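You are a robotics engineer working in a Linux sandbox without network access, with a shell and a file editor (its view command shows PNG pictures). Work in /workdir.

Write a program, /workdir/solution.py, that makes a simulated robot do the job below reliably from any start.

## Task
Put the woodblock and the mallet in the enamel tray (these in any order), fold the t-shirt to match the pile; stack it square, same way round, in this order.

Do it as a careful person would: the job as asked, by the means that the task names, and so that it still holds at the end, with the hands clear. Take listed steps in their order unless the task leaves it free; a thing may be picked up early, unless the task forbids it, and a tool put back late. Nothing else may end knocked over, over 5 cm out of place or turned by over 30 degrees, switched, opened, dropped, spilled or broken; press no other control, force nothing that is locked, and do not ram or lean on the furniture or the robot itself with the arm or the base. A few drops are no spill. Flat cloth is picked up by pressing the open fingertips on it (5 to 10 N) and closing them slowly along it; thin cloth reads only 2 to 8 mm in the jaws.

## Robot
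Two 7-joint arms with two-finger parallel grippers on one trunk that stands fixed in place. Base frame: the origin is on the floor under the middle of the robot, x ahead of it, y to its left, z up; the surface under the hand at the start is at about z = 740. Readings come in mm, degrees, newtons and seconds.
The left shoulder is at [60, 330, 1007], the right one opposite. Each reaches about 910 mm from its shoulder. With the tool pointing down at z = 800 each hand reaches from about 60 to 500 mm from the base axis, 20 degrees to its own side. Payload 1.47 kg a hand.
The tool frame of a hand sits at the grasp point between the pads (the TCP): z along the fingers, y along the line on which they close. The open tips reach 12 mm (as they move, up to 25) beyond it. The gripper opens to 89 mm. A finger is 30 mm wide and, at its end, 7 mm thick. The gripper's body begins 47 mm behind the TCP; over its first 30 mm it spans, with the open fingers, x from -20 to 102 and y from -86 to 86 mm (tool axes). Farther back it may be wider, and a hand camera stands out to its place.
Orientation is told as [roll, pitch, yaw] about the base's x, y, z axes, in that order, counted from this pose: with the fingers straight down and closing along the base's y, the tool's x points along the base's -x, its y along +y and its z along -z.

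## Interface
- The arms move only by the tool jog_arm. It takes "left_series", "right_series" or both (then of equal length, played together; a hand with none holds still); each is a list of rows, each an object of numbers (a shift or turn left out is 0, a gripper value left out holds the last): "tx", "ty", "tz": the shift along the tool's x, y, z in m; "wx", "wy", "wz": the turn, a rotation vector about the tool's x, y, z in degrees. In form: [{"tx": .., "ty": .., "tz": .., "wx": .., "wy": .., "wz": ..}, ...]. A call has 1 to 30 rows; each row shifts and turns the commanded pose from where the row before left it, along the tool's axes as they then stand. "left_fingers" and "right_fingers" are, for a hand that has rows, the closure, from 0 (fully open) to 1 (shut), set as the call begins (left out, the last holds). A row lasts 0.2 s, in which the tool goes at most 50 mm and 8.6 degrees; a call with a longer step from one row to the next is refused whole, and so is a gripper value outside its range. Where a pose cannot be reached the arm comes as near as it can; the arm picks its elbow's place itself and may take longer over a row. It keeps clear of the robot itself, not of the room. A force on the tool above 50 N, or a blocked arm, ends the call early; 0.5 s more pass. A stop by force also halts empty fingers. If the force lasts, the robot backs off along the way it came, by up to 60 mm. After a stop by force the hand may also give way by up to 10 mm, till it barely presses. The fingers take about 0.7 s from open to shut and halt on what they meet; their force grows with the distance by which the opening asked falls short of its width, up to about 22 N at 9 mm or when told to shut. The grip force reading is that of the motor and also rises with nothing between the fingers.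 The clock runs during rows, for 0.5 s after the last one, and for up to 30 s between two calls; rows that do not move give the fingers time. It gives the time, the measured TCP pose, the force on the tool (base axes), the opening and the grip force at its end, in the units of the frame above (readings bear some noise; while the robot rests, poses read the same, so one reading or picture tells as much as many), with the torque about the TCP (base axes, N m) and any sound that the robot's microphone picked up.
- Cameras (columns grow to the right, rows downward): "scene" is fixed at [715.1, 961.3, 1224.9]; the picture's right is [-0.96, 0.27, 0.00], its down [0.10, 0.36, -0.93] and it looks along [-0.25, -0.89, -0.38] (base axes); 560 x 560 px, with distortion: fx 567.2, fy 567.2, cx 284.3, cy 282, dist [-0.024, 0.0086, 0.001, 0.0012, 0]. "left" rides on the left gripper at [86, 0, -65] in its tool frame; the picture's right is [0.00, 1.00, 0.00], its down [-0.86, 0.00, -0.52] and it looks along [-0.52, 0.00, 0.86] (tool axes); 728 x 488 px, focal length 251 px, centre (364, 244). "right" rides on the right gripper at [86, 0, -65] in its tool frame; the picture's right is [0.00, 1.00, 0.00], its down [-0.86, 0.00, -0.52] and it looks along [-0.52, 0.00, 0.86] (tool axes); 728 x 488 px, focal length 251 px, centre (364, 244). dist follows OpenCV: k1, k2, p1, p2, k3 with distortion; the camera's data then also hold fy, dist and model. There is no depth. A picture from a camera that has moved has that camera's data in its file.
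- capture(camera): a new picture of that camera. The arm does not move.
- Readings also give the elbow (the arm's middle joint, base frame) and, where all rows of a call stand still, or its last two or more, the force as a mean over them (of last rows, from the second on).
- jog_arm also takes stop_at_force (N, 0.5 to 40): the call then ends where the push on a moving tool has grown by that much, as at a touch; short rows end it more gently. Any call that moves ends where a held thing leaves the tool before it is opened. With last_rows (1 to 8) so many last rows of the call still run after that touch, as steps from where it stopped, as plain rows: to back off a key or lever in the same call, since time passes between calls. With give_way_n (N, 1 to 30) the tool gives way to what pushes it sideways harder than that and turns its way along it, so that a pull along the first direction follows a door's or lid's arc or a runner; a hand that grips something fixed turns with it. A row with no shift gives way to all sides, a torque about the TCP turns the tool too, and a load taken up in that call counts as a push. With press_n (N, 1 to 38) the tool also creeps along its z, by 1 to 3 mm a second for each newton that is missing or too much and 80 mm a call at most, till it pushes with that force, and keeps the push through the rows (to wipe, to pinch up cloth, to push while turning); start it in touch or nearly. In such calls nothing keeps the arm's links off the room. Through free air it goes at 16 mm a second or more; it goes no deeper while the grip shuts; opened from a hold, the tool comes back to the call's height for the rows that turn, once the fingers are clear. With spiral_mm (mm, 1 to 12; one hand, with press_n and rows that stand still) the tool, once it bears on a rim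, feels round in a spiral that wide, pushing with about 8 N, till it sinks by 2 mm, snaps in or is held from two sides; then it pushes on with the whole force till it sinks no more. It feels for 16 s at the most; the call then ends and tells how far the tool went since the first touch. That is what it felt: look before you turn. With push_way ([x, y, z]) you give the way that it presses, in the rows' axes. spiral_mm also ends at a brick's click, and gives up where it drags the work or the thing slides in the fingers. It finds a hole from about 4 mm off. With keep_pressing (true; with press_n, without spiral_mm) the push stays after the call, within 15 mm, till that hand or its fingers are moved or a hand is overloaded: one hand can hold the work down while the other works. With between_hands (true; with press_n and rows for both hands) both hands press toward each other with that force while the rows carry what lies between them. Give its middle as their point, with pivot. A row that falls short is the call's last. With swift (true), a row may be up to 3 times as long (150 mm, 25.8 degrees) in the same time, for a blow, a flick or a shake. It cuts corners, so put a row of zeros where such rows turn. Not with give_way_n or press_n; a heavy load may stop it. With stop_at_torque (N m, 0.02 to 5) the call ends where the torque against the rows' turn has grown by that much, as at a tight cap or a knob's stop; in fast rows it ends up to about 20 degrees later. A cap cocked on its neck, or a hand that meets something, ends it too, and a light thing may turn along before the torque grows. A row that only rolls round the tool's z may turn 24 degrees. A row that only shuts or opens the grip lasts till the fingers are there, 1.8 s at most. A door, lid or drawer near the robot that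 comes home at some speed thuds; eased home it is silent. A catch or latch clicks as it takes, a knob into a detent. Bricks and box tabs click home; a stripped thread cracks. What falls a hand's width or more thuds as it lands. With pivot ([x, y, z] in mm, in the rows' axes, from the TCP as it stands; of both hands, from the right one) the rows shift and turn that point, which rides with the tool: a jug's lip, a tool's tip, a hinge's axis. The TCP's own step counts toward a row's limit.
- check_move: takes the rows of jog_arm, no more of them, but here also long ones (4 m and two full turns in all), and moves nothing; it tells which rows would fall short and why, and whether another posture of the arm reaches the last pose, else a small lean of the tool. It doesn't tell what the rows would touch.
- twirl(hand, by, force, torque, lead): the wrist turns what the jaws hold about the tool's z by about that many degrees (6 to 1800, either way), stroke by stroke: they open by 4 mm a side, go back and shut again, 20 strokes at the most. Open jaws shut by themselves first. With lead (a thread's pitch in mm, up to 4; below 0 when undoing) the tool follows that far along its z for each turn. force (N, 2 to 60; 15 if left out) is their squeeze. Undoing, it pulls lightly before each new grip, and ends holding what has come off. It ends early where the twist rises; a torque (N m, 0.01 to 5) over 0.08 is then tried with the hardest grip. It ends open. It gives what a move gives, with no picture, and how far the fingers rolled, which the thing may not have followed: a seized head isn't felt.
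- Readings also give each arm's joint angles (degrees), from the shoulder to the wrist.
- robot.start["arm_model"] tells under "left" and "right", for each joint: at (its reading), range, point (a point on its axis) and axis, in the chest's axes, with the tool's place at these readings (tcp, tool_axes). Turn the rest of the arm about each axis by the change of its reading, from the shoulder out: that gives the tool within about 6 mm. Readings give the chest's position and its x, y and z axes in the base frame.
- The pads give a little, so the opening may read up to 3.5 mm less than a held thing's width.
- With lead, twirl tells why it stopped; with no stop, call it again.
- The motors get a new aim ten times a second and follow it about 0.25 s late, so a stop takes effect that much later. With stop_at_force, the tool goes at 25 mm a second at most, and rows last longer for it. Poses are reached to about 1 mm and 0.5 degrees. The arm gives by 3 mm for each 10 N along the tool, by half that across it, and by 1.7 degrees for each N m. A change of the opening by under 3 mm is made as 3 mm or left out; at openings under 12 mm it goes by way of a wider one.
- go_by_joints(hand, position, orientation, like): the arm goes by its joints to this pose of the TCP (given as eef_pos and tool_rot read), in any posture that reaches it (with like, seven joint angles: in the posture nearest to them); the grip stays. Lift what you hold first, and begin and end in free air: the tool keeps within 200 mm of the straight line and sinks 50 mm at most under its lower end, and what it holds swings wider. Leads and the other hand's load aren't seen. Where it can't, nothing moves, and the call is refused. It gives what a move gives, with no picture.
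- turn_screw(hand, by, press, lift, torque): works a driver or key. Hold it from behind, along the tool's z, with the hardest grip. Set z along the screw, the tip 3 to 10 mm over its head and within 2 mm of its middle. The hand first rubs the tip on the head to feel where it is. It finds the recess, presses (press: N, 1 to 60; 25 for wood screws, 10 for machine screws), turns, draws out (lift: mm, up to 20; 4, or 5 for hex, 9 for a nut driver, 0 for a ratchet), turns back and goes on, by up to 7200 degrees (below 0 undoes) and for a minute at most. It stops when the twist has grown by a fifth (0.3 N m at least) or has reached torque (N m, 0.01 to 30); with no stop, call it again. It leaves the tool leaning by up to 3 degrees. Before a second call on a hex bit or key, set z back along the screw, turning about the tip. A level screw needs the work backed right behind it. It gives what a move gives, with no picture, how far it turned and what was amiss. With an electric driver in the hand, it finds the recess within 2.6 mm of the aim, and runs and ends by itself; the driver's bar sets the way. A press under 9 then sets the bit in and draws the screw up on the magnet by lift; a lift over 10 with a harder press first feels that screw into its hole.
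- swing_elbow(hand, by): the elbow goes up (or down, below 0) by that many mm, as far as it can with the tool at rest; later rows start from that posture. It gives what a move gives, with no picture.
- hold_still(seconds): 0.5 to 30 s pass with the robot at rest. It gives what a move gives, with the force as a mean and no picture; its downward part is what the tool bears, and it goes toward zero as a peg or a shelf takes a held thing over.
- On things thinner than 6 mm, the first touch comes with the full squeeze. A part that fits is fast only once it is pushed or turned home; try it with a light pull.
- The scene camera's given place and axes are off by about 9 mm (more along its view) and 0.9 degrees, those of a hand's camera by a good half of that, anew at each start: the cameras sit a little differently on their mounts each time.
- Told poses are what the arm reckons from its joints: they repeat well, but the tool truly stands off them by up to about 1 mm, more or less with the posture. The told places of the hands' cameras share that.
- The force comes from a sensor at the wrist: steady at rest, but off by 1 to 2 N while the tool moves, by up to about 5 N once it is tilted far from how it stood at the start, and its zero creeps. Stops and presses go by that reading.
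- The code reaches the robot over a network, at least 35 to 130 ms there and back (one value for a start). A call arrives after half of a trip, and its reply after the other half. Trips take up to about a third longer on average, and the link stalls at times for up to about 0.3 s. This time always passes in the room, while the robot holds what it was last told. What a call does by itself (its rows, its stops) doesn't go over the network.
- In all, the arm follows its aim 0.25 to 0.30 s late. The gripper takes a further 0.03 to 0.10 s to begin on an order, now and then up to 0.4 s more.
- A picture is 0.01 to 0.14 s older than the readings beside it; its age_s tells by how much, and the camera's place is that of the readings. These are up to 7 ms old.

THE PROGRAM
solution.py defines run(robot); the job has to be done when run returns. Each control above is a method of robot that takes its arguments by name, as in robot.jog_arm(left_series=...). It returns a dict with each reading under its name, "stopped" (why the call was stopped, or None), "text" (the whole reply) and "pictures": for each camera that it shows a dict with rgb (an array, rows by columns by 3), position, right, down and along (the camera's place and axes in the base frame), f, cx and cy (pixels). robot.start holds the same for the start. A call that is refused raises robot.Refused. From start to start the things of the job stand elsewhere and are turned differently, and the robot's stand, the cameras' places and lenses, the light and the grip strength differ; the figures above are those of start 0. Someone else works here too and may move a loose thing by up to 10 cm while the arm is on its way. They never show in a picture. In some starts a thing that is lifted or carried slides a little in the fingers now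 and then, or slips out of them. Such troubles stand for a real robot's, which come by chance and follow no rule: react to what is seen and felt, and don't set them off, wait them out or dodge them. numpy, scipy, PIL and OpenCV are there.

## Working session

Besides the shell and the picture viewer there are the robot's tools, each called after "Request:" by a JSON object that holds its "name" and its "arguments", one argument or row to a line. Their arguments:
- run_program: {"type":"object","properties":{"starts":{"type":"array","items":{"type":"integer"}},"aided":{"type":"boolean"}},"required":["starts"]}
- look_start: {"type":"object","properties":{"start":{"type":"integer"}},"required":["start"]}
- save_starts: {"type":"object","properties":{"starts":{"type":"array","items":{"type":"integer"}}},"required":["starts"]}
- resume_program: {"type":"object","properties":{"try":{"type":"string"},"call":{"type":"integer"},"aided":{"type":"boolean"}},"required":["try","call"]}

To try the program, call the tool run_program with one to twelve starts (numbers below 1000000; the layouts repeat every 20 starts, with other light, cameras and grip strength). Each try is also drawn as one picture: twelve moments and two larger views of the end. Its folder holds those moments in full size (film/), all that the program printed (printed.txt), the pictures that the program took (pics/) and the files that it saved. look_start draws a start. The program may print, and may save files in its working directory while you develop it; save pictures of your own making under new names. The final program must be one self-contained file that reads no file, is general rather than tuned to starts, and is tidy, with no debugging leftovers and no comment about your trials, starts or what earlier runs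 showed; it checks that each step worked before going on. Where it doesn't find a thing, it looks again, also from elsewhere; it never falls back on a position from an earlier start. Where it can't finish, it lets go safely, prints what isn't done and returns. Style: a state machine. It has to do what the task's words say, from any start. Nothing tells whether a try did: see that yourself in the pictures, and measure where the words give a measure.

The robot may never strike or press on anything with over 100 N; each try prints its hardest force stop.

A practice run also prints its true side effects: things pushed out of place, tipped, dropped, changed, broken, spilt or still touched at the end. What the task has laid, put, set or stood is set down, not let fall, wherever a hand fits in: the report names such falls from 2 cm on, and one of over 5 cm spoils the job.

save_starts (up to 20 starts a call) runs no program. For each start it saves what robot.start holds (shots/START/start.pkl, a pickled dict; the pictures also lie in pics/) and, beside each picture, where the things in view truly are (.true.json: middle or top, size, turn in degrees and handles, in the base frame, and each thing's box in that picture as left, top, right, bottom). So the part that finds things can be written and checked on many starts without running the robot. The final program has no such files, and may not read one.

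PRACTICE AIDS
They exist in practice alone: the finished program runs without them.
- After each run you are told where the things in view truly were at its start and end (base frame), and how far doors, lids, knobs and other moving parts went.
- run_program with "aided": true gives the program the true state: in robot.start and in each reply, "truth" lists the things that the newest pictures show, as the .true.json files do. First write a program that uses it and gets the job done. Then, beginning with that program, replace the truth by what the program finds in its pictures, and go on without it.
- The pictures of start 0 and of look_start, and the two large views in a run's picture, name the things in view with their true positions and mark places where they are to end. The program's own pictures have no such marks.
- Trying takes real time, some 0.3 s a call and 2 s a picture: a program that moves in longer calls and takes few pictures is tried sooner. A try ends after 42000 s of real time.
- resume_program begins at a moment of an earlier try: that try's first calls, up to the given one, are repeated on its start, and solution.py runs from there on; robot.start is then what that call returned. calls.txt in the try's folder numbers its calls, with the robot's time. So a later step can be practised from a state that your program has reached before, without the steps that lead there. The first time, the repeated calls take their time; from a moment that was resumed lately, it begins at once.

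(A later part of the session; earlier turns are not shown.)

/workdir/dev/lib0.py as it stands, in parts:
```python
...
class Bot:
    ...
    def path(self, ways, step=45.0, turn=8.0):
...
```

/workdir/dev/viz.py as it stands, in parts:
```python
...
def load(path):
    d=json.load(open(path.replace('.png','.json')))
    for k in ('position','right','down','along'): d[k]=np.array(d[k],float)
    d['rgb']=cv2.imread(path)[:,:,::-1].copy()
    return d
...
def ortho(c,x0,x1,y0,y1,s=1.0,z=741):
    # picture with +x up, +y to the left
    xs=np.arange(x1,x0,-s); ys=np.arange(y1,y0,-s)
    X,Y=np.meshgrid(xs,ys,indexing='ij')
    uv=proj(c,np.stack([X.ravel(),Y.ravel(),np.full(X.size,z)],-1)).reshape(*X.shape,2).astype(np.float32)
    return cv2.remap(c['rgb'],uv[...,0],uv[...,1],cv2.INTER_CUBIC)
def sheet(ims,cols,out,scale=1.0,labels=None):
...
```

View /workdir/pics/b.png

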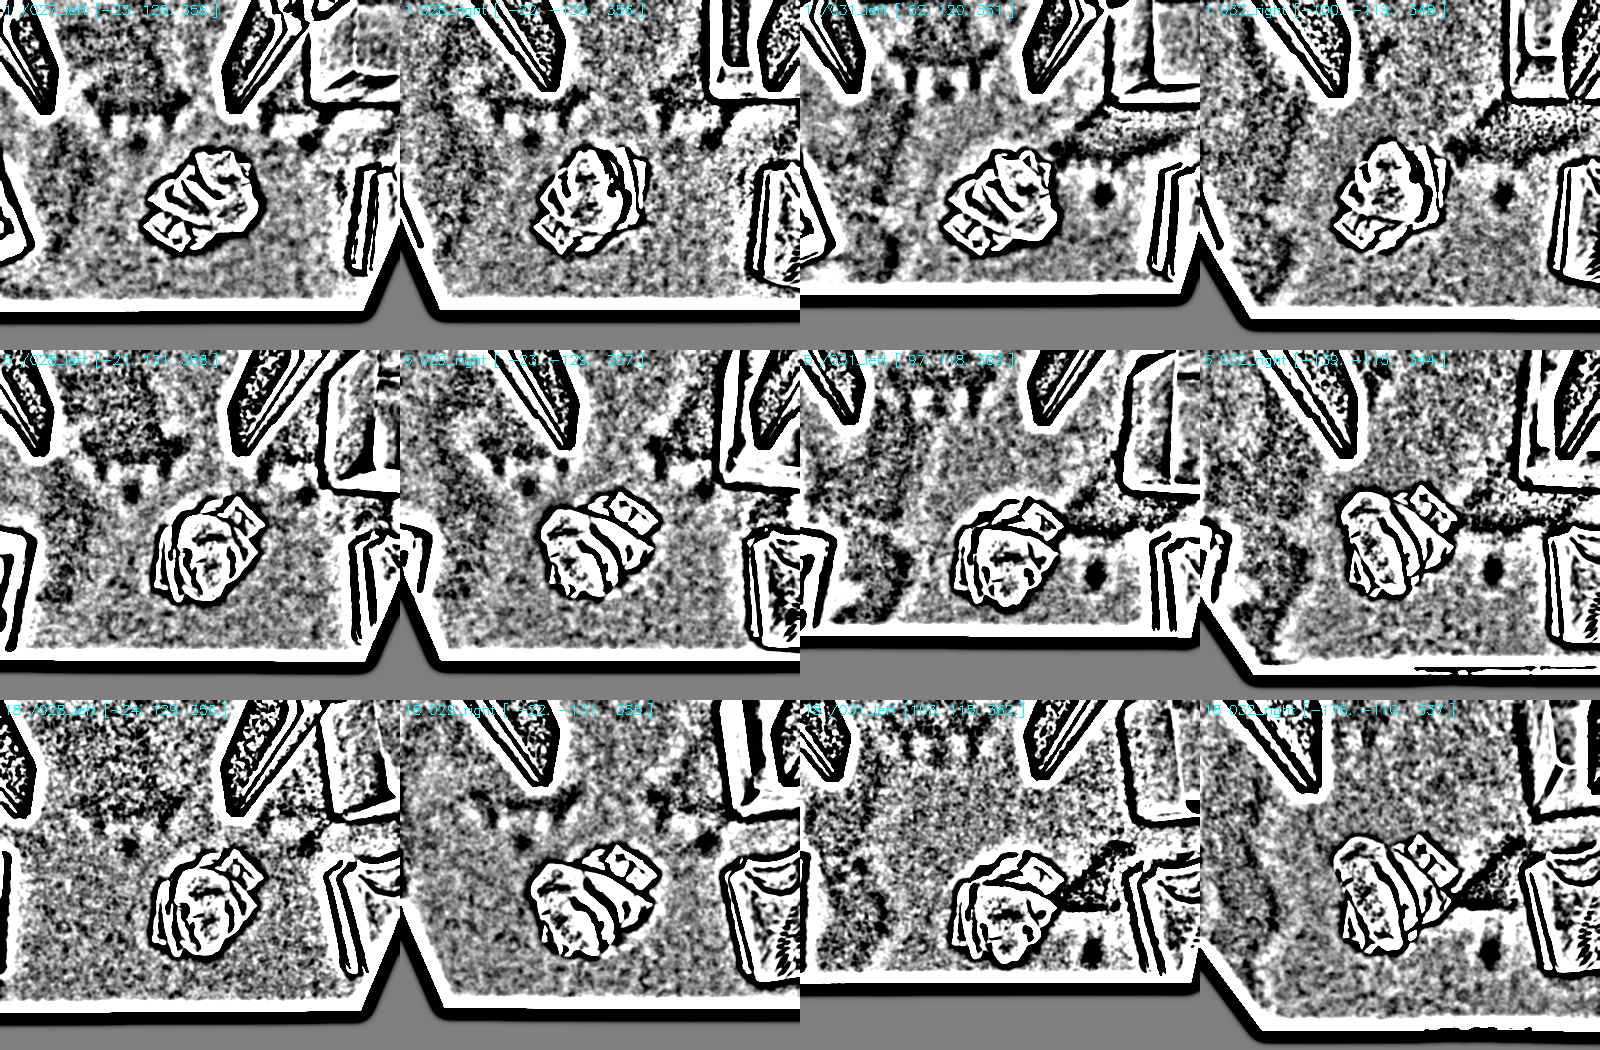

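View /workdir/pics/a.png

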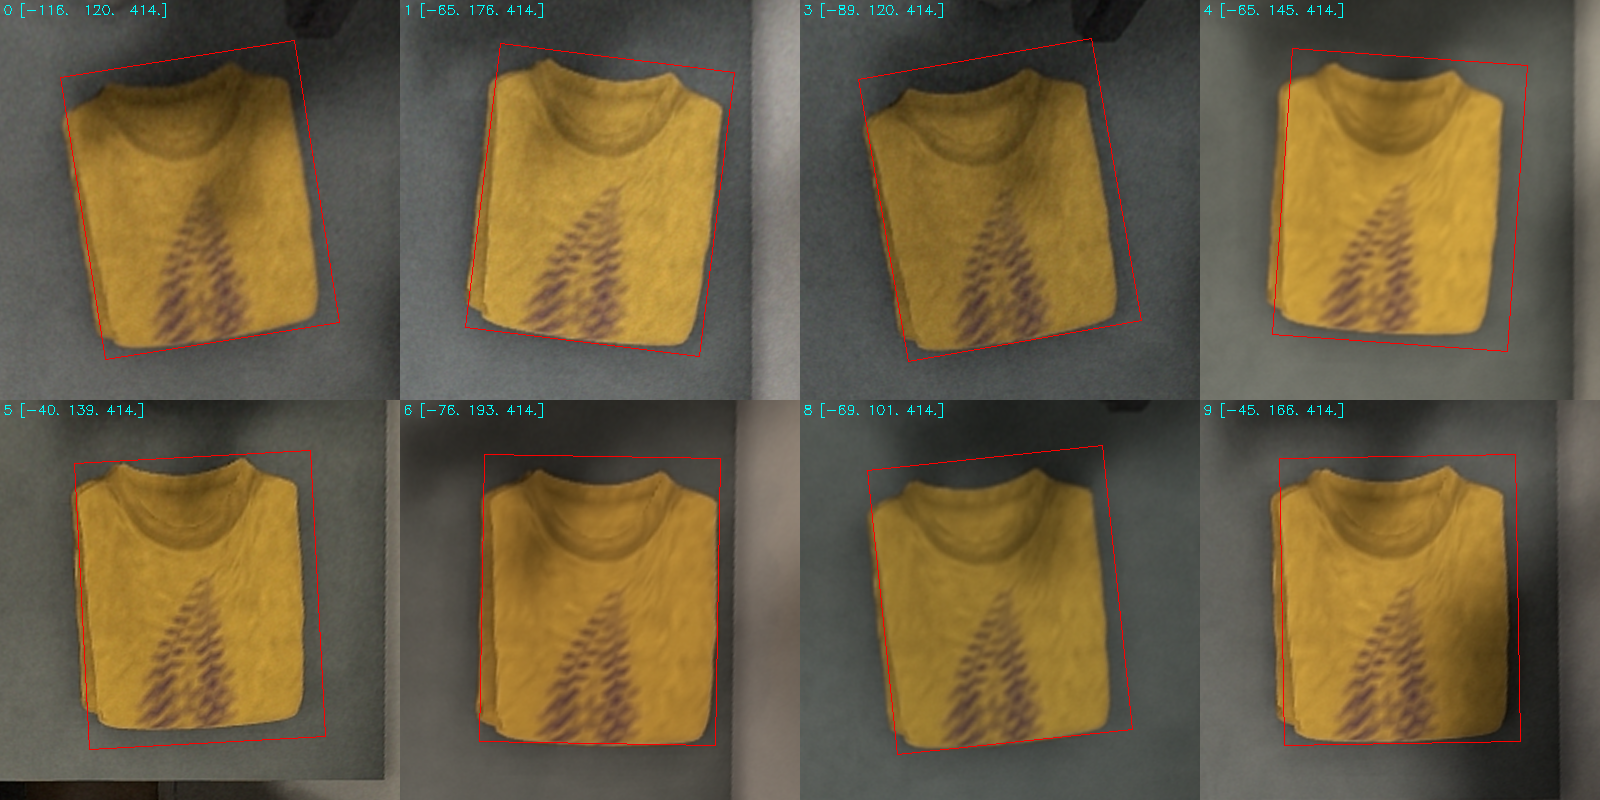

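```bash
cd /workdir
cat > dev/show4.py <<'EOF'
import sys,glob,json,numpy as np,cv2
sys.path.insert(0,'dev')
from viz import *
ims=[];lab=[]
for n in (0,1,3,4,5,6,8,9,10,12,15,18):
    p=f'runs/004_start{n}/pics/002_left.png'
    c=load(p); im=ortho(c,100,800,-50,750,2,z=740)
    ims.append(im); lab.append(f'{n} {np.round(c["position"])}')
sheet(ims,4,'pics/a.png',labels=lab)
ims=[];lab=[]
for n in range(20):
    for h in ('left','right'):
        c=load(f'shots/{n}/pics/000_{h}.png'); ims.append(c['rgb']); lab.append(f'{n}{h[0]} {np.round(c["position"])}')
sheet(ims[:24],6,'pics/b.png',scale=0.37,labels=lab)
for n in range(20):
    T={}
    for c in ('scene','right','left'):
        for t in json.load(open(f'shots/{n}/pics/000_{c}.true.json'))['things']: T[t['name']+str(int(t.get('centre',[0,0,0])[2]>760) if 'folded' in t['name'] else '')]=t
    s=T['yellow t-shirt']; p=T['folded yellow t-shirt1']; tr=[t for k,t in T.items() if 'tray' in k][0]
    print(n,'A' if s['lies_open']>.205 else 'B',s['centre'][:2],'pile',p['centre'][:2],p['yaw']+90,'tray',tr.get('top',tr.get('centre'))[:2],tr['yaw']+90,'block',T['woodblock']['centre'][:2],T['woodblock']['yaw'],'mallet',T['mallet']['centre'][:2],T['mallet']['yaw'])
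EOF
python3 dev/show4.py
```

```text
0 A [538.0, -93.0] pile [540.0, -437.0] 9.0 tray [502.0, 377.0] -10.0 block [381.0, 151.0] -57.0 mallet [620.0, 209.0] -90.0
1 A [488.0, 7.0] pile [439.0, -394.0] -7.0 tray [473.0, 467.0] 22.0 block [318.0, 261.0] -63.0 mallet [529.0, 252.0] 118.0
2 A [488.0, -43.0] pile [428.0, -379.0] 11.0 tray [445.0, 386.0] -3.0 block [330.0, 213.0] 137.0 mallet [609.0, 206.0] 58.0
3 A [488.0, 57.0] pile [463.0, -288.0] 10.0 tray [477.0, 525.0] 0.0 block [322.0, 293.0] 92.0 mallet [475.0, 303.0] 133.0
4 B [542.0, -67.0] pile [489.0, -463.0] -4.0 tray [479.0, 340.0] 17.0 block [441.0, 156.0] -122.0 mallet [636.0, 159.0] 67.0
5 B [442.0, 33.0] pile [364.0, -358.0] 3.0 tray [365.0, 470.0] -11.0 block [327.0, 236.0] -157.0 mallet [525.0, 239.0] 74.0
6 A [438.0, 57.0] pile [400.0, -361.0] -1.0 tray [376.0, 508.0] 7.0 block [327.0, 285.0] -99.0 mallet [545.0, 320.0] -128.0
7 A [438.0, 7.0] pile [456.0, -321.0] 1.0 tray [425.0, 469.0] -17.0 block [339.0, 265.0] -19.0 mallet [466.0, 239.0] 30.0
8 B [442.0, -67.0] pile [393.0, -419.0] 6.0 tray [420.0, 337.0] -2.0 block [301.0, 141.0] 91.0 mallet [512.0, 154.0] 127.0
9 A [538.0, -43.0] pile [469.0, -435.0] 1.0 tray [482.0, 417.0] -14.0 block [404.0, 242.0] -31.0 mallet [573.0, 206.0] -58.0
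10 B [492.0, 83.0] pile [438.0, -318.0] 21.0 tray [415.0, 513.0] -6.0 block [347.0, 340.0] 14.0 mallet [578.0, 264.0] -46.0
11 A [438.0, 57.0] pile [397.0, -268.0] -2.0 tray [458.0, 485.0] -3.0 block [283.0, 291.0] 140.0 mallet [419.0, 262.0] -37.0
12 A [488.0, 57.0] pile [430.0, -260.0] 5.0 tray [443.0, 528.0] 1.0 block [403.0, 308.0] -31.0 mallet [623.0, 343.0] 107.0
13 A [488.0, 7.0] pile [441.0, -363.0] -4.0 tray [473.0, 481.0] 12.0 block [380.0, 238.0] -31.0 mallet [495.0, 261.0] 168.0Traceback (most recent call last):
  File "/workdir/dev/show4.py", line 19, in <module>
    s=T['yellow t-shirt']; p=T['folded yellow t-shirt1']; tr=[t for k,t in T.items() if 'tray' in k][0]
                             ~^^^^^^^^^^^^^^^^^^^^^^^^^^
KeyError: 'folded yellow t-shirt1'
```

View /workdir/pics/a.png

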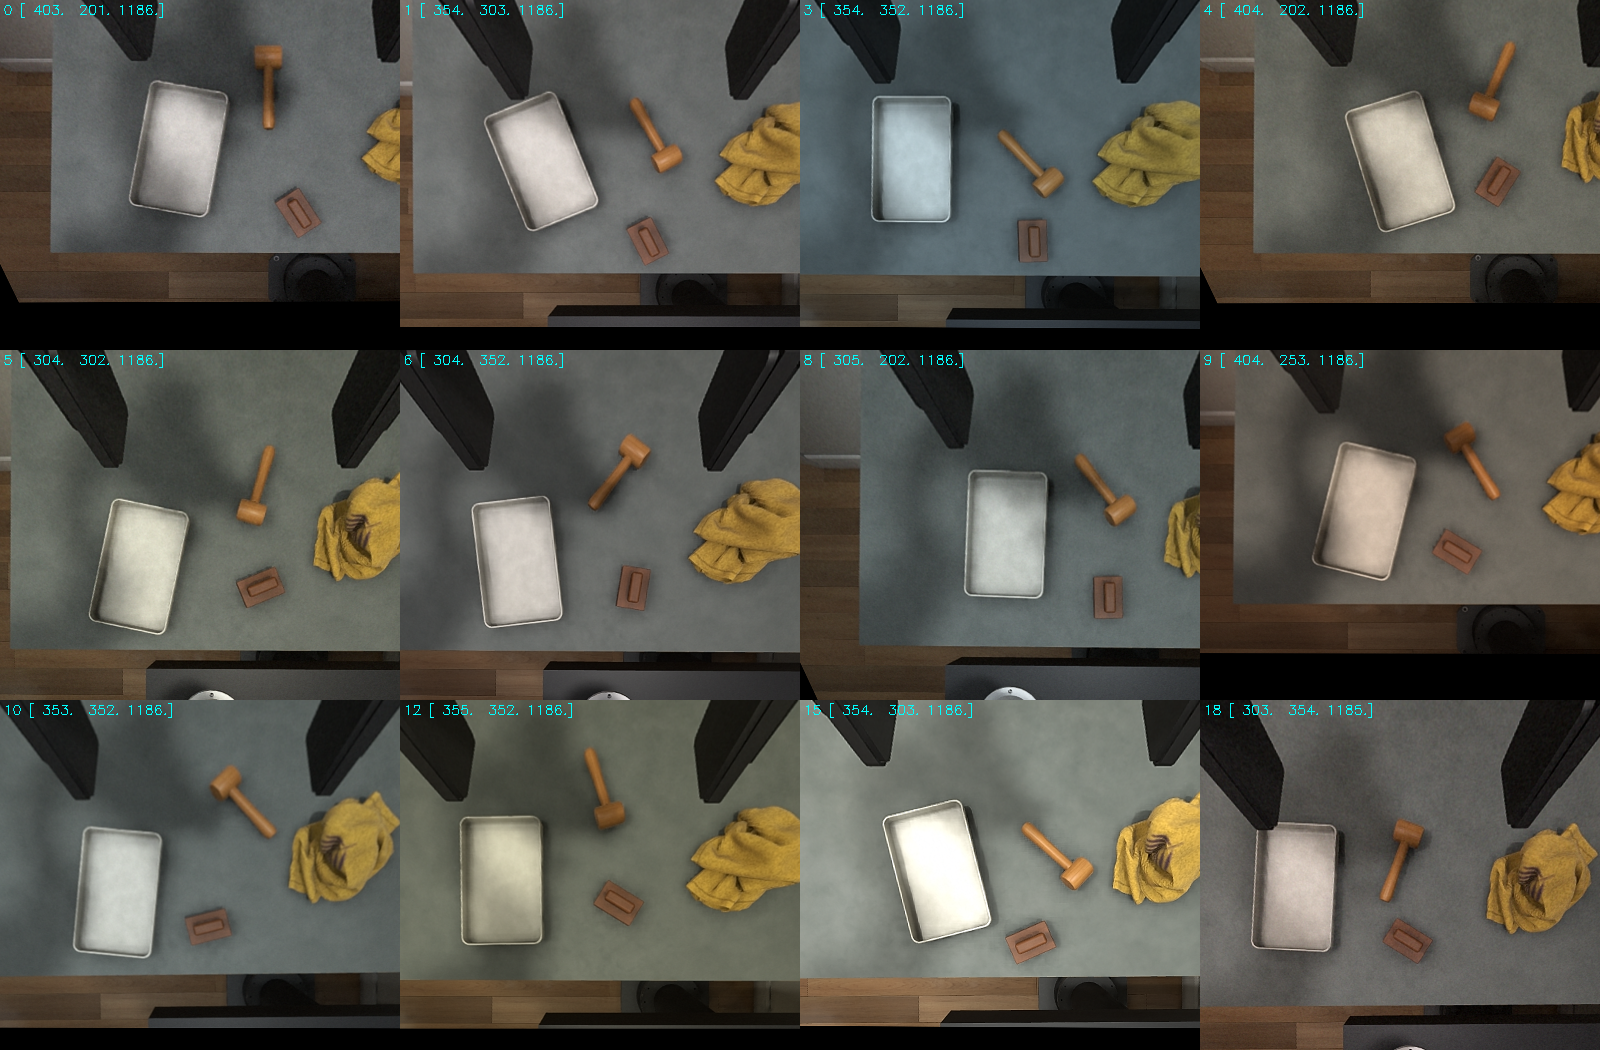

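View /workdir/pics/b.png

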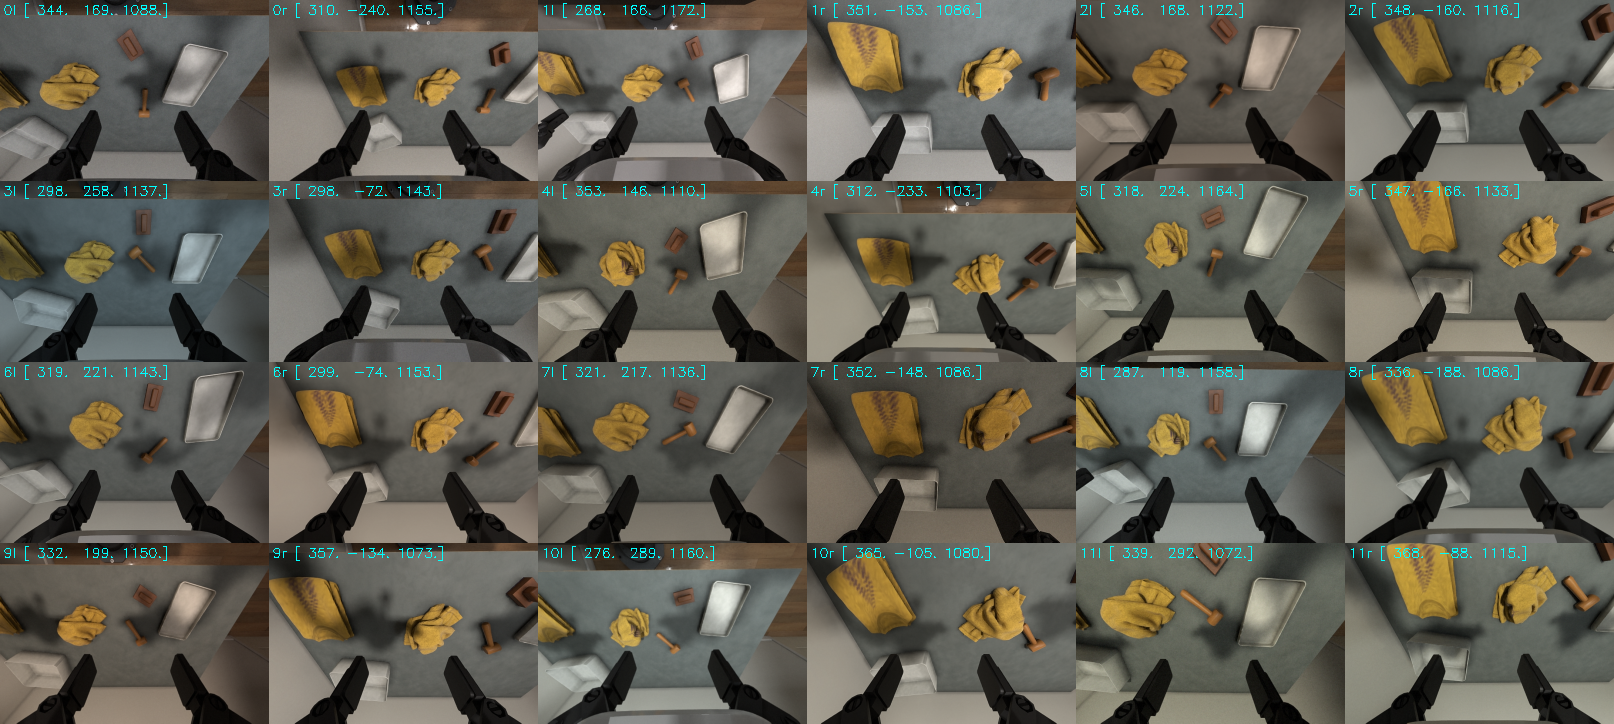

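```bash
cd /workdir; cat > dev/mounts.py <<'EOF'
import pickle,numpy as np,json
from scipy.spatial.transform import Rotation as R
D=np.diag([-1.,1,-1])
for n in range(20):
    s=pickle.load(open(f'shots/{n}/start.pkl','rb'))
    o=[]
    for h in ('left','right'):
        A=R.from_euler('xyz',s[h+'_tool_rot'],degrees=True).as_matrix()@D
        c=s['pictures'][h]
        o.append(f"{h[0]} {np.round(A.T@(np.array(c['position'])-s[h+'_eef_pos']))} al{np.round(A.T@c['along'],2)} f{c['f']} {c['rgb'].shape[:2]} {[k for k in c if k not in ('rgb','position','right','down','along','f','cx','cy','age_s')]} tcp{np.round(s[h+'_eef_pos'])}")
    print(n,*o)
for n in range(14,20):
    T={}
    for c in ('scene','right','left'):
        for t in json.load(open(f'shots/{n}/pics/000_{c}.true.json'))['things']: T[t['name']]=t
    s=T['yellow t-shirt']; p=T['folded yellow t-shirt']; tr=[t for k,t in T.items() if 'tray' in k][0]
    print(n,'A' if s['lies_open']>.205 else 'B',s['centre'][:2],'pile',p['centre'],p['yaw']+90,'tray',tr.get('top',tr.get('centre'))[:2],tr['yaw']+90,'block',T['woodblock']['centre'][:2],'mallet',T['mallet']['centre'][:2])
EOF
python3 dev/mounts.py; for n in 1 4 12; do cat runs/004_start$n/pics/000_left.json; echo; done
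```

```text
0 l [ 87.  -0. -64.] al[-0.52 -0.    0.86] f250.8 (488, 728) [] tcp[ 431.  169. 1023.] r [ 86.  -0. -64.] al[-0.52 -0.    0.86] f250.8 (488, 728) [] tcp[ 396. -240. 1090.]
1 l [ 86.  -0. -65.] al[-0.52  0.    0.86] f250.8 (488, 728) [] tcp[ 354.  166. 1107.] r [ 86.   0. -64.] al[-0.52  0.    0.86] f250.8 (488, 728) [] tcp[ 437. -153. 1022.]
2 l [ 86.   0. -65.] al[-0.52 -0.    0.86] f250.8 (488, 728) [] tcp[ 431.  168. 1058.] r [ 87.   0. -64.] al[-0.52 -0.    0.86] f250.8 (488, 728) [] tcp[ 434. -160. 1052.]
3 l [ 86.  -1. -65.] al[-0.52 -0.    0.86] f250.8 (488, 728) [] tcp[ 384.  258. 1072.] r [ 87.   1. -64.] al[-0.52 -0.    0.86] f250.8 (488, 728) [] tcp[ 385.  -73. 1079.]
4 l [ 86.  -0. -64.] al[-0.52  0.    0.86] f250.8 (488, 728) [] tcp[ 439.  146. 1046.] r [ 86.   0. -64.] al[-0.52  0.    0.86] f250.8 (488, 728) [] tcp[ 399. -233. 1039.]
5 l [ 87.  -0. -64.] al[-0.52 -0.    0.85] f250.8 (488, 728) [] tcp[ 405.  224. 1100.] r [ 86.   0. -64.] al[-0.52 -0.    0.85] f250.8 (488, 728) [] tcp[ 433. -166. 1068.]
6 l [ 87.  -0. -64.] al[-0.52  0.    0.86] f250.8 (488, 728) [] tcp[ 406.  222. 1079.] r [ 86.  -0. -64.] al[-0.52  0.    0.86] f250.8 (488, 728) [] tcp[ 385.  -74. 1088.]
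7 l [ 87.  -0. -65.] al[-0.52  0.    0.86] f250.8 (488, 728) [] tcp[ 408.  218. 1071.] r [ 86.   0. -65.] al[-0.52  0.    0.86] f250.8 (488, 728) [] tcp[ 439. -149. 1021.]
8 l [ 86.   1. -65.] al[-0.52 -0.    0.86] f250.8 (488, 728) [] tcp[ 373.  119. 1094.] r [ 86.  -0. -64.] al[-0.52  0.    0.86] f250.8 (488, 728) [] tcp[ 423. -188. 1021.]
9 l [ 87.   0. -64.] al[-0.52 -0.    0.86] f250.8 (488, 728) [] tcp[ 418.  198. 1086.] r [ 86.  -0. -64.] al[-0.52 -0.    0.86] f250.8 (488, 728) [] tcp[ 443. -134. 1009.]
10 l [ 87.   1. -64.] al[-0.52 -0.    0.86] f250.8 (488, 728) [] tcp[ 363.  288. 1096.] r [ 86.  -0. -64.] al[-0.52 -0.    0.86] f250.8 (488, 728) [] tcp[ 451. -105. 1016.]
11 l [ 86.  -1. -65.] al[-0.52 -0.    0.86] f250.8 (488, 728) [] tcp[ 425.  293. 1007.] r [ 86.   0. -64.] al[-0.52  0.    0.86] f250.8 (488, 728) [] tcp[ 454.  -88. 1051.]
12 l [ 86.  -1. -65.] al[-0.52 -0.    0.86] f250.8 (488, 728) [] tcp[ 395.  240. 1077.] r [ 87.   0. -64.] al[-0.52  0.    0.86] f250.8 (488, 728) [] tcp[ 388.  -52. 1089.]
13 l [ 86.   0. -65.] al[-0.52 -0.    0.86] f250.8 (488, 728) [] tcp[ 408.  218. 1079.] r [ 87.  -0. -64.] al[-0.52  0.    0.86] f250.8 (488, 728) [] tcp[ 434. -162. 1028.]
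14 l [ 87.  -1. -64.] al[-0.52  0.    0.86] f250.8 (488, 728) [] tcp[ 432.  164. 1014.] r [ 87.   0. -64.] al[-0.52 -0.    0.86] f250.8 (488, 728) [] tcp[ 364. -146. 1112.]
15 l [ 86.  -1. -64.] al[-0.52 -0.    0.86] f250.8 (488, 728) [] tcp[ 348.  179. 1109.] r [ 86.   0. -64.] al[-0.52 -0.    0.86] f250.8 (488, 728) [] tcp[ 376. -110. 1067.]
16 l [ 86.   1. -65.] al[-0.52 -0.    0.85] f250.8 (488, 728) [] tcp[ 368.  281. 1078.] r [ 86.  -0. -64.] al[-0.52 -0.    0.85] f250.8 (488, 728) [] tcp[ 388.  -51. 1086.]
17 l [ 87.   0. -65.] al[-0.52  0.    0.86] f250.8 (488, 728) [] tcp[ 482.  327. 1006.] r [ 86.   0. -64.] al[-0.52  0.    0.86] f250.8 (488, 728) [] tcp[ 370. -129. 1116.]
18 l [ 88.   1. -64.] al[-0.52 -0.    0.86] f250.8 (488, 728) [] tcp[ 423.  290. 1045.] r [ 86.  -0. -64.] al[-0.52  0.    0.86] f250.8 (488, 728) [] tcp[ 447. -120. 1021.]
19 l [ 86.   0. -65.] al[-0.52  0.    0.86] f250.8 (488, 728) [] tcp[ 435.  158. 1069.] r [ 86.  -0. -64.] al[-0.52 -0.    0.86] f250.8 (488, 728) [] tcp[ 364. -146. 1095.]
{"position": [268.1, 165.6, 1172.2], "right": [-0.0012, 1.0, -0.0002], "down": [0.8547, 0.0012, 0.5192], "along": [0.5192, 0.0005, -0.8547], "f": 250.8, "cx": 364.0, "cy": 244.0, "age_s": 0.03}
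{"position": [352.7, 145.9, 1110.1], "right": [-0.0026, 1.0, 0.001], "down": [0.8566, 0.0017, 0.5159], "along": [0.5159, 0.0022, -0.8566], "f": 250.8, "cx": 364.0, "cy": 244.0, "age_s": 0.023}
{"position": [309.2, 239.6, 1141.6], "right": [0.0025, 1.0, -0.0001], "down": [0.856, -0.0021, 0.5171], "along": [0.5171, -0.0014, -0.856], "f": 250.8, "cx": 364.0, "cy": 244.0, "age_s": 0.024}Traceback (most recent call last):
  File "/workdir/dev/mounts.py", line 16, in <module>
    s=T['yellow t-shirt']; p=T['folded yellow t-shirt']; tr=[t for k,t in T.items() if 'tray' in k][0]
                             ~^^^^^^^^^^^^^^^^^^^^^^^^^
KeyError: 'folded yellow t-shirt'
```

```bash
cd /workdir; cat > dev/chroma.py <<'EOF'
import sys,glob,json,numpy as np,cv2
sys.path.insert(0,'dev')
from viz import *
M=np.zeros((4,500,500,3),np.uint8)
tiles=[]
for n in (0,1,3,4,5,6,8,9,10,12,15,18):
    Ps=[f'runs/004_start{n}/pics/002_left.png']+sorted(glob.glob(f'runs/004_start{n}/pics/*_right.png'))[-1:]
    H=np.zeros((400,400),np.float32)
    for p in Ps:
        c=load(p); im=cv2.GaussianBlur(ortho(c,150,800,c['position'][1]-350,c['position'][1]+350,2,z=740).astype(np.float32),(0,0),0.8)
        L=np.log(im+6); a=L[...,0]-L[...,1]; b=L[...,2]-L[...,1]; ok=im.max(2)>35
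        t=ok&(b>-0.3)
        a0,b0=np.median(a[t]),np.median(b[t])
        H+=np.histogram2d((b-b0)[ok],(a-a0)[ok],400,[[-1.5,0.5],[-0.5,1.5]])[0]
    im=cv2.applyColorMap(np.clip(np.log1p(H)*50,0,255).astype(np.uint8),cv2.COLORMAP_INFERNO)[:,:,::-1].copy()
    for k in range(0,400,50): im[k,::4]=120; im[::4,k]=120
    tiles.append(im)
sheet(tiles,4,'pics/a.png')
EOF
python3 dev/chroma.py
```

```text
(no output)
```

View /workdir/pics/a.png

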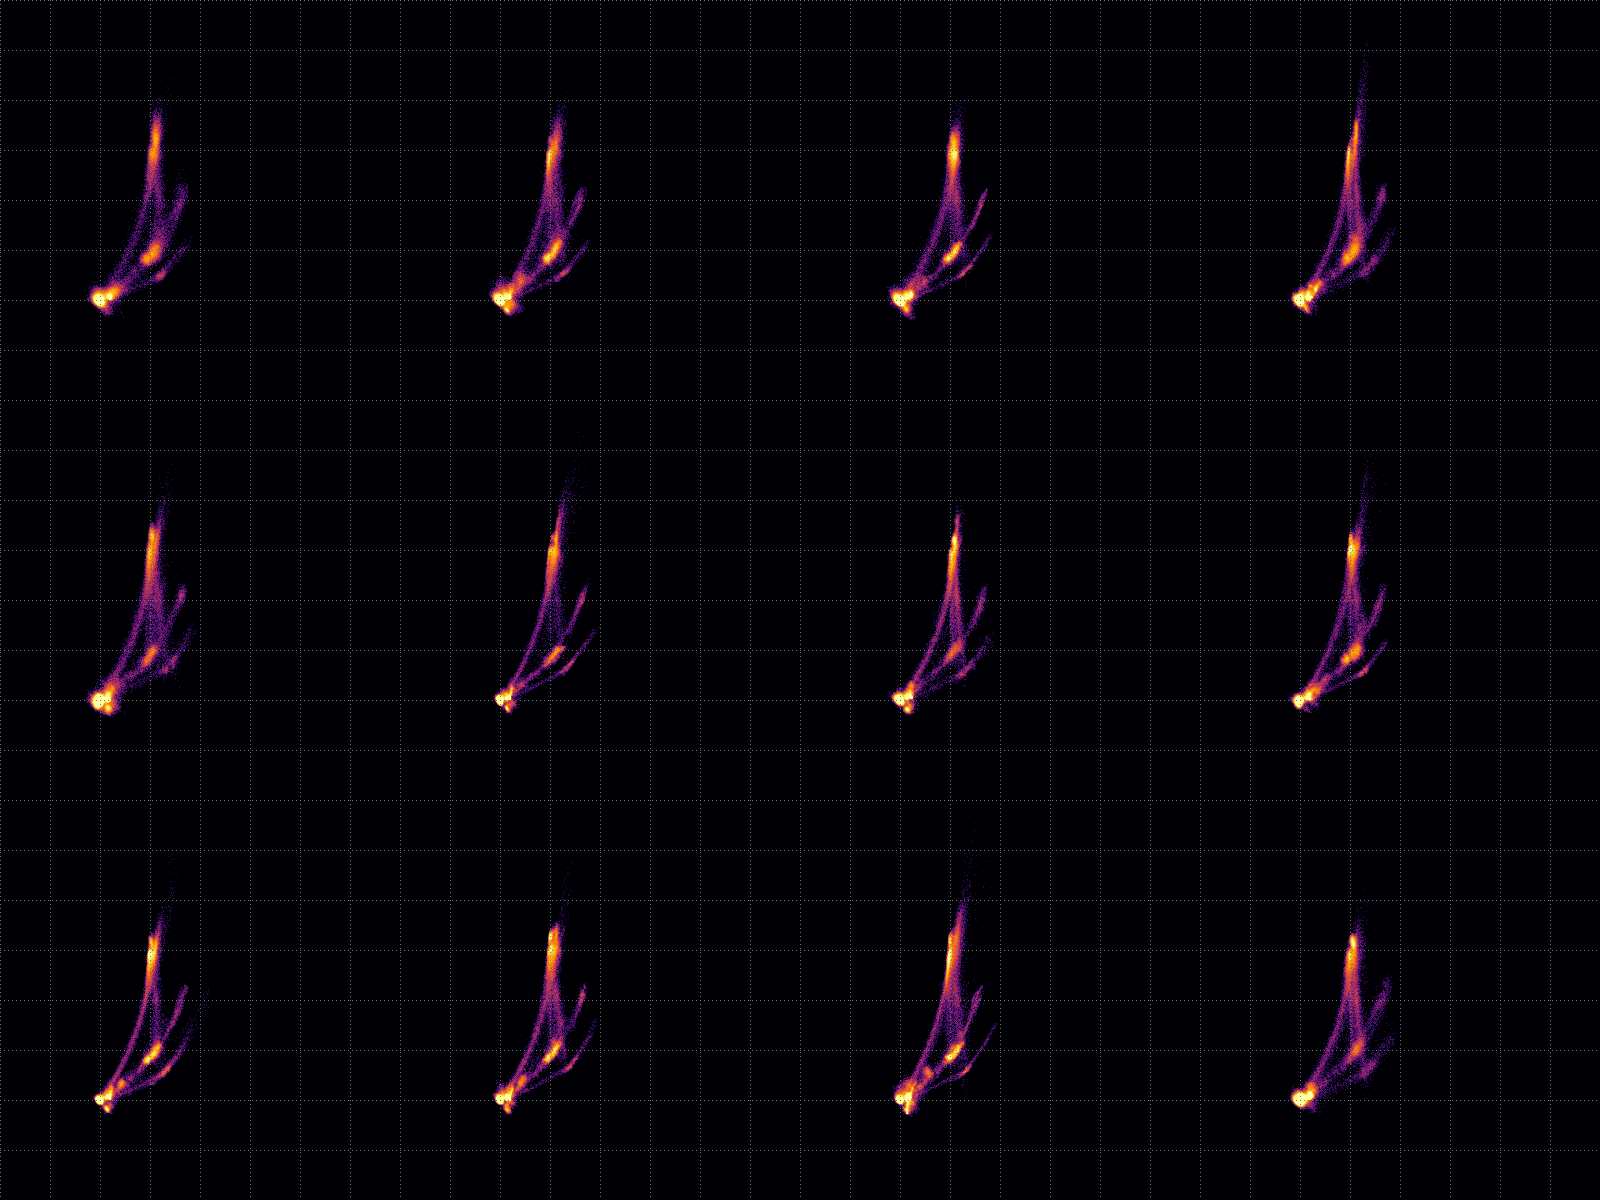

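```bash
cd /workdir; for n in 4 12; do tail -9 runs/004_start$n/printed.txt | cut -c1-420; grep -n -i "force" runs/004_start$n/calls.txt | tail -3 | cut -c1-400; done; tail -12 runs/004_start4/calls.txt | cut -c1-300
cat > dev/show4.py <<'EOF'
import sys,glob,json,numpy as np,cv2
sys.path.insert(0,'dev')
from viz import *
ims=[];lab=[]
for n in (0,4,10):
    for p in sorted(glob.glob(f'runs/004_start{n}/pics/0[012]*_left.png'))[2:6]:
        c=load(p); ims.append(c['rgb']); lab.append(f'{n} {p[-12:]}')
sheet(ims,4,'pics/a.png',scale=0.5,labels=lab)
EOF
python3 dev/show4.py
```

```text
   SHORT left [ 530.   77. 1160.    0.  -14.    0.] [ 518.   85. 1140.    0.  -13.   -0.] 
   truth side [[773, -60, 760], [770, -64, 774], [470, -73, 756], [430, -83, 754], [354, -57, 742]] 790.0 0.42
[ 3861|130.3] down      l:[354,30,740,269,0,-10] F[0,0,0] w60.2 e311 r:[355,-110,740,-271,1,10] F[0,0,4] w60.5 e-90 
[ 3904|131.4] pinch     l:[355,29,743,269,0,-10] F[0,0,1] w0.6 e312 r:[358,-110,744,-271,1,10] F[0,0,3] w3.8 e-91 stopped in row 3 (left hand): the force on the tool passed its limit at 62 N (the readings
[ 4068|135.0] half      l:[742,23,777,269,13,-16] F[0,0,0] w0.6 e309 r:[739,-116,778,-271,5,12] F[0,0,0] w3.8 e-156 
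[ 4158|137.4] release   l:[755,23,928,269,14,-16] F[0,0,1] w39.7 e297 r:[751,-117,928,-271,6,12] F[0,0,0] w40.0 e-206 
   SHORT left [ 530.   77. 1160.    0.  -14.    0.] [ 521.   92. 1142.   28.  -13.   -0.] 
   SHORT right [ 530. -173. 1160.    0.  -14.    0.] [ 526. -185. 1148.  -20.  -13.    0.] 
   truth half [[748, -64, 750], [745, -68, 756], [673, -132, 754], [704, -85, 768], [763, -77, 770]] 790.0 0.22
   SHORT right [ 480.  -23. 1160.    0.  -14.    0.] [ 4.960e+02 -2.900e+01  1.143e+03  0.000e+00 -1.200e+01  1.000e+00] 
   truth side [[720, 95, 749], [721, -21, 752], [409, -124, 746], [422, 45, 755], [307, 98, 743]] 771.0 0.66
[ 3927|130.8] down      l:[308,168,740,272,0,-10] F[0,0,0] w60.0 e334 r:[311,27,741,-268,0,10] F[0,1,2] w60.0 e-261 
[ 3967|131.9] pinch     l:[308,168,742,272,0,-10] F[0,0,2] w13.6 e335 r:[314,28,744,-268,0,10] F[0,0,2] w2.4 e-261 stopped in row 3 (left hand): the force on the tool passed its limit at 79 N (the readings
[ 4101|135.4] half      l:[687,178,780,272,0,-10] F[0,0,0] w2.4 e245 r:[690,37,778,-268,8,14] F[0,0,0] w2.4 e-243 
[ 4178|138.4] release   l:[698,178,929,272,0,-10] F[0,0,0] w40.4 e260 r:[703,38,927,-268,8,15] F[0,0,0] w40.4 e-238 
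   SHORT left [ 480.  227. 1160.    0.  -14.    0.] [ 476.  231. 1157.    7.  -13.    0.] 
   SHORT right [ 480.  -23. 1160.    0.  -14.    0.] [ 477.  -30. 1151.  -13.  -13.    0.] 
   truth half [[703, 89, 744], [699, -26, 753], [551, -25, 767], [581, 145, 750], [730, 105, 754]] 794.0 0.32
77 128.9 s jog_arm
78 130.3 s jog_arm
79 131.4 s jog_arm
80 135.0 s jog_arm
81 135.0 s capture
82 137.4 s jog_arm
83 140.2 s jog_arm
84 147.6 s jog_arm
85 150.0 s jog_arm
86 150.0 s capture
87 150.3 s capture
88 150.4 s capture
```

View /workdir/pics/a.png

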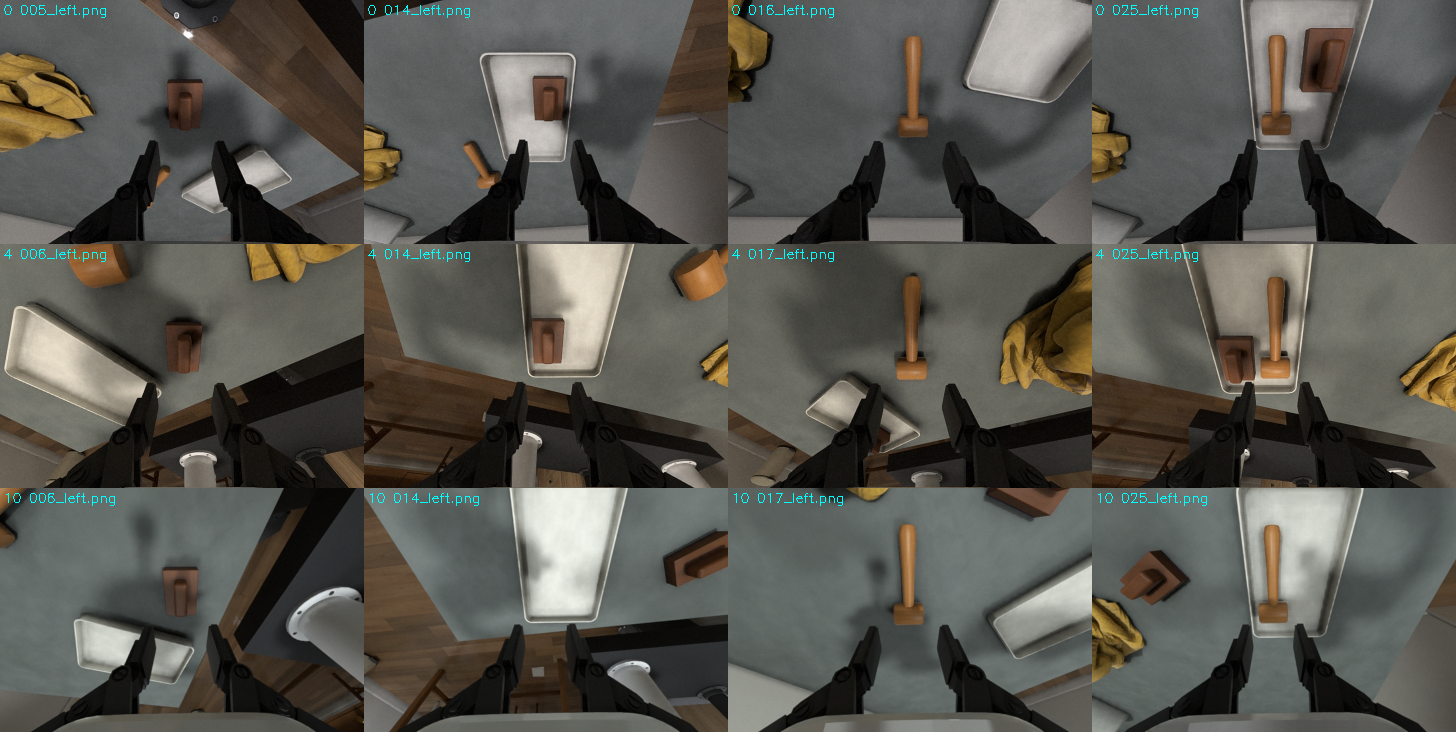

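```bash
cd /workdir; cat > dev/show4.py <<'EOF'
import sys,glob,json,numpy as np,cv2
sys.path.insert(0,'dev')
from viz import *
ims=[];lab=[]
for n in range(20):
    T={}
    for c in ('scene','right','left'):
        for t in json.load(open(f'shots/{n}/pics/000_{c}.true.json'))['things']: T[t['name']]=t
    s=T['yellow t-shirt']; A=s['lies_open']>.205; hc=s['centre']; xe=hc[0]-240; cy=hc[1]+(45 if A else 19)
    c=load(f'shots/{n}/pics/000_right.png'); 
    im=ortho(c,xe-20,xe+700,cy-640,cy+100,2.5,z=825)
    f=lambda x,y:(int((cy+100-y)/2.5),int((xe+700-x)/2.5))
    cv2.polylines(im,[np.array([f(xe+20,cy),f(xe+20,cy-245),f(xe+360,cy-245),f(xe+360,cy-157),f(xe+445,cy-157),f(xe+445,cy)])],True,(255,0,0))
    ims.append(im); lab.append(f'{n} {"A" if A else "B"} xe{xe:.0f} cy{cy:.0f}')
sheet(ims,5,'pics/a.png',labels=lab)
EOF
python3 dev/show4.py
```

```text
(no output)
```

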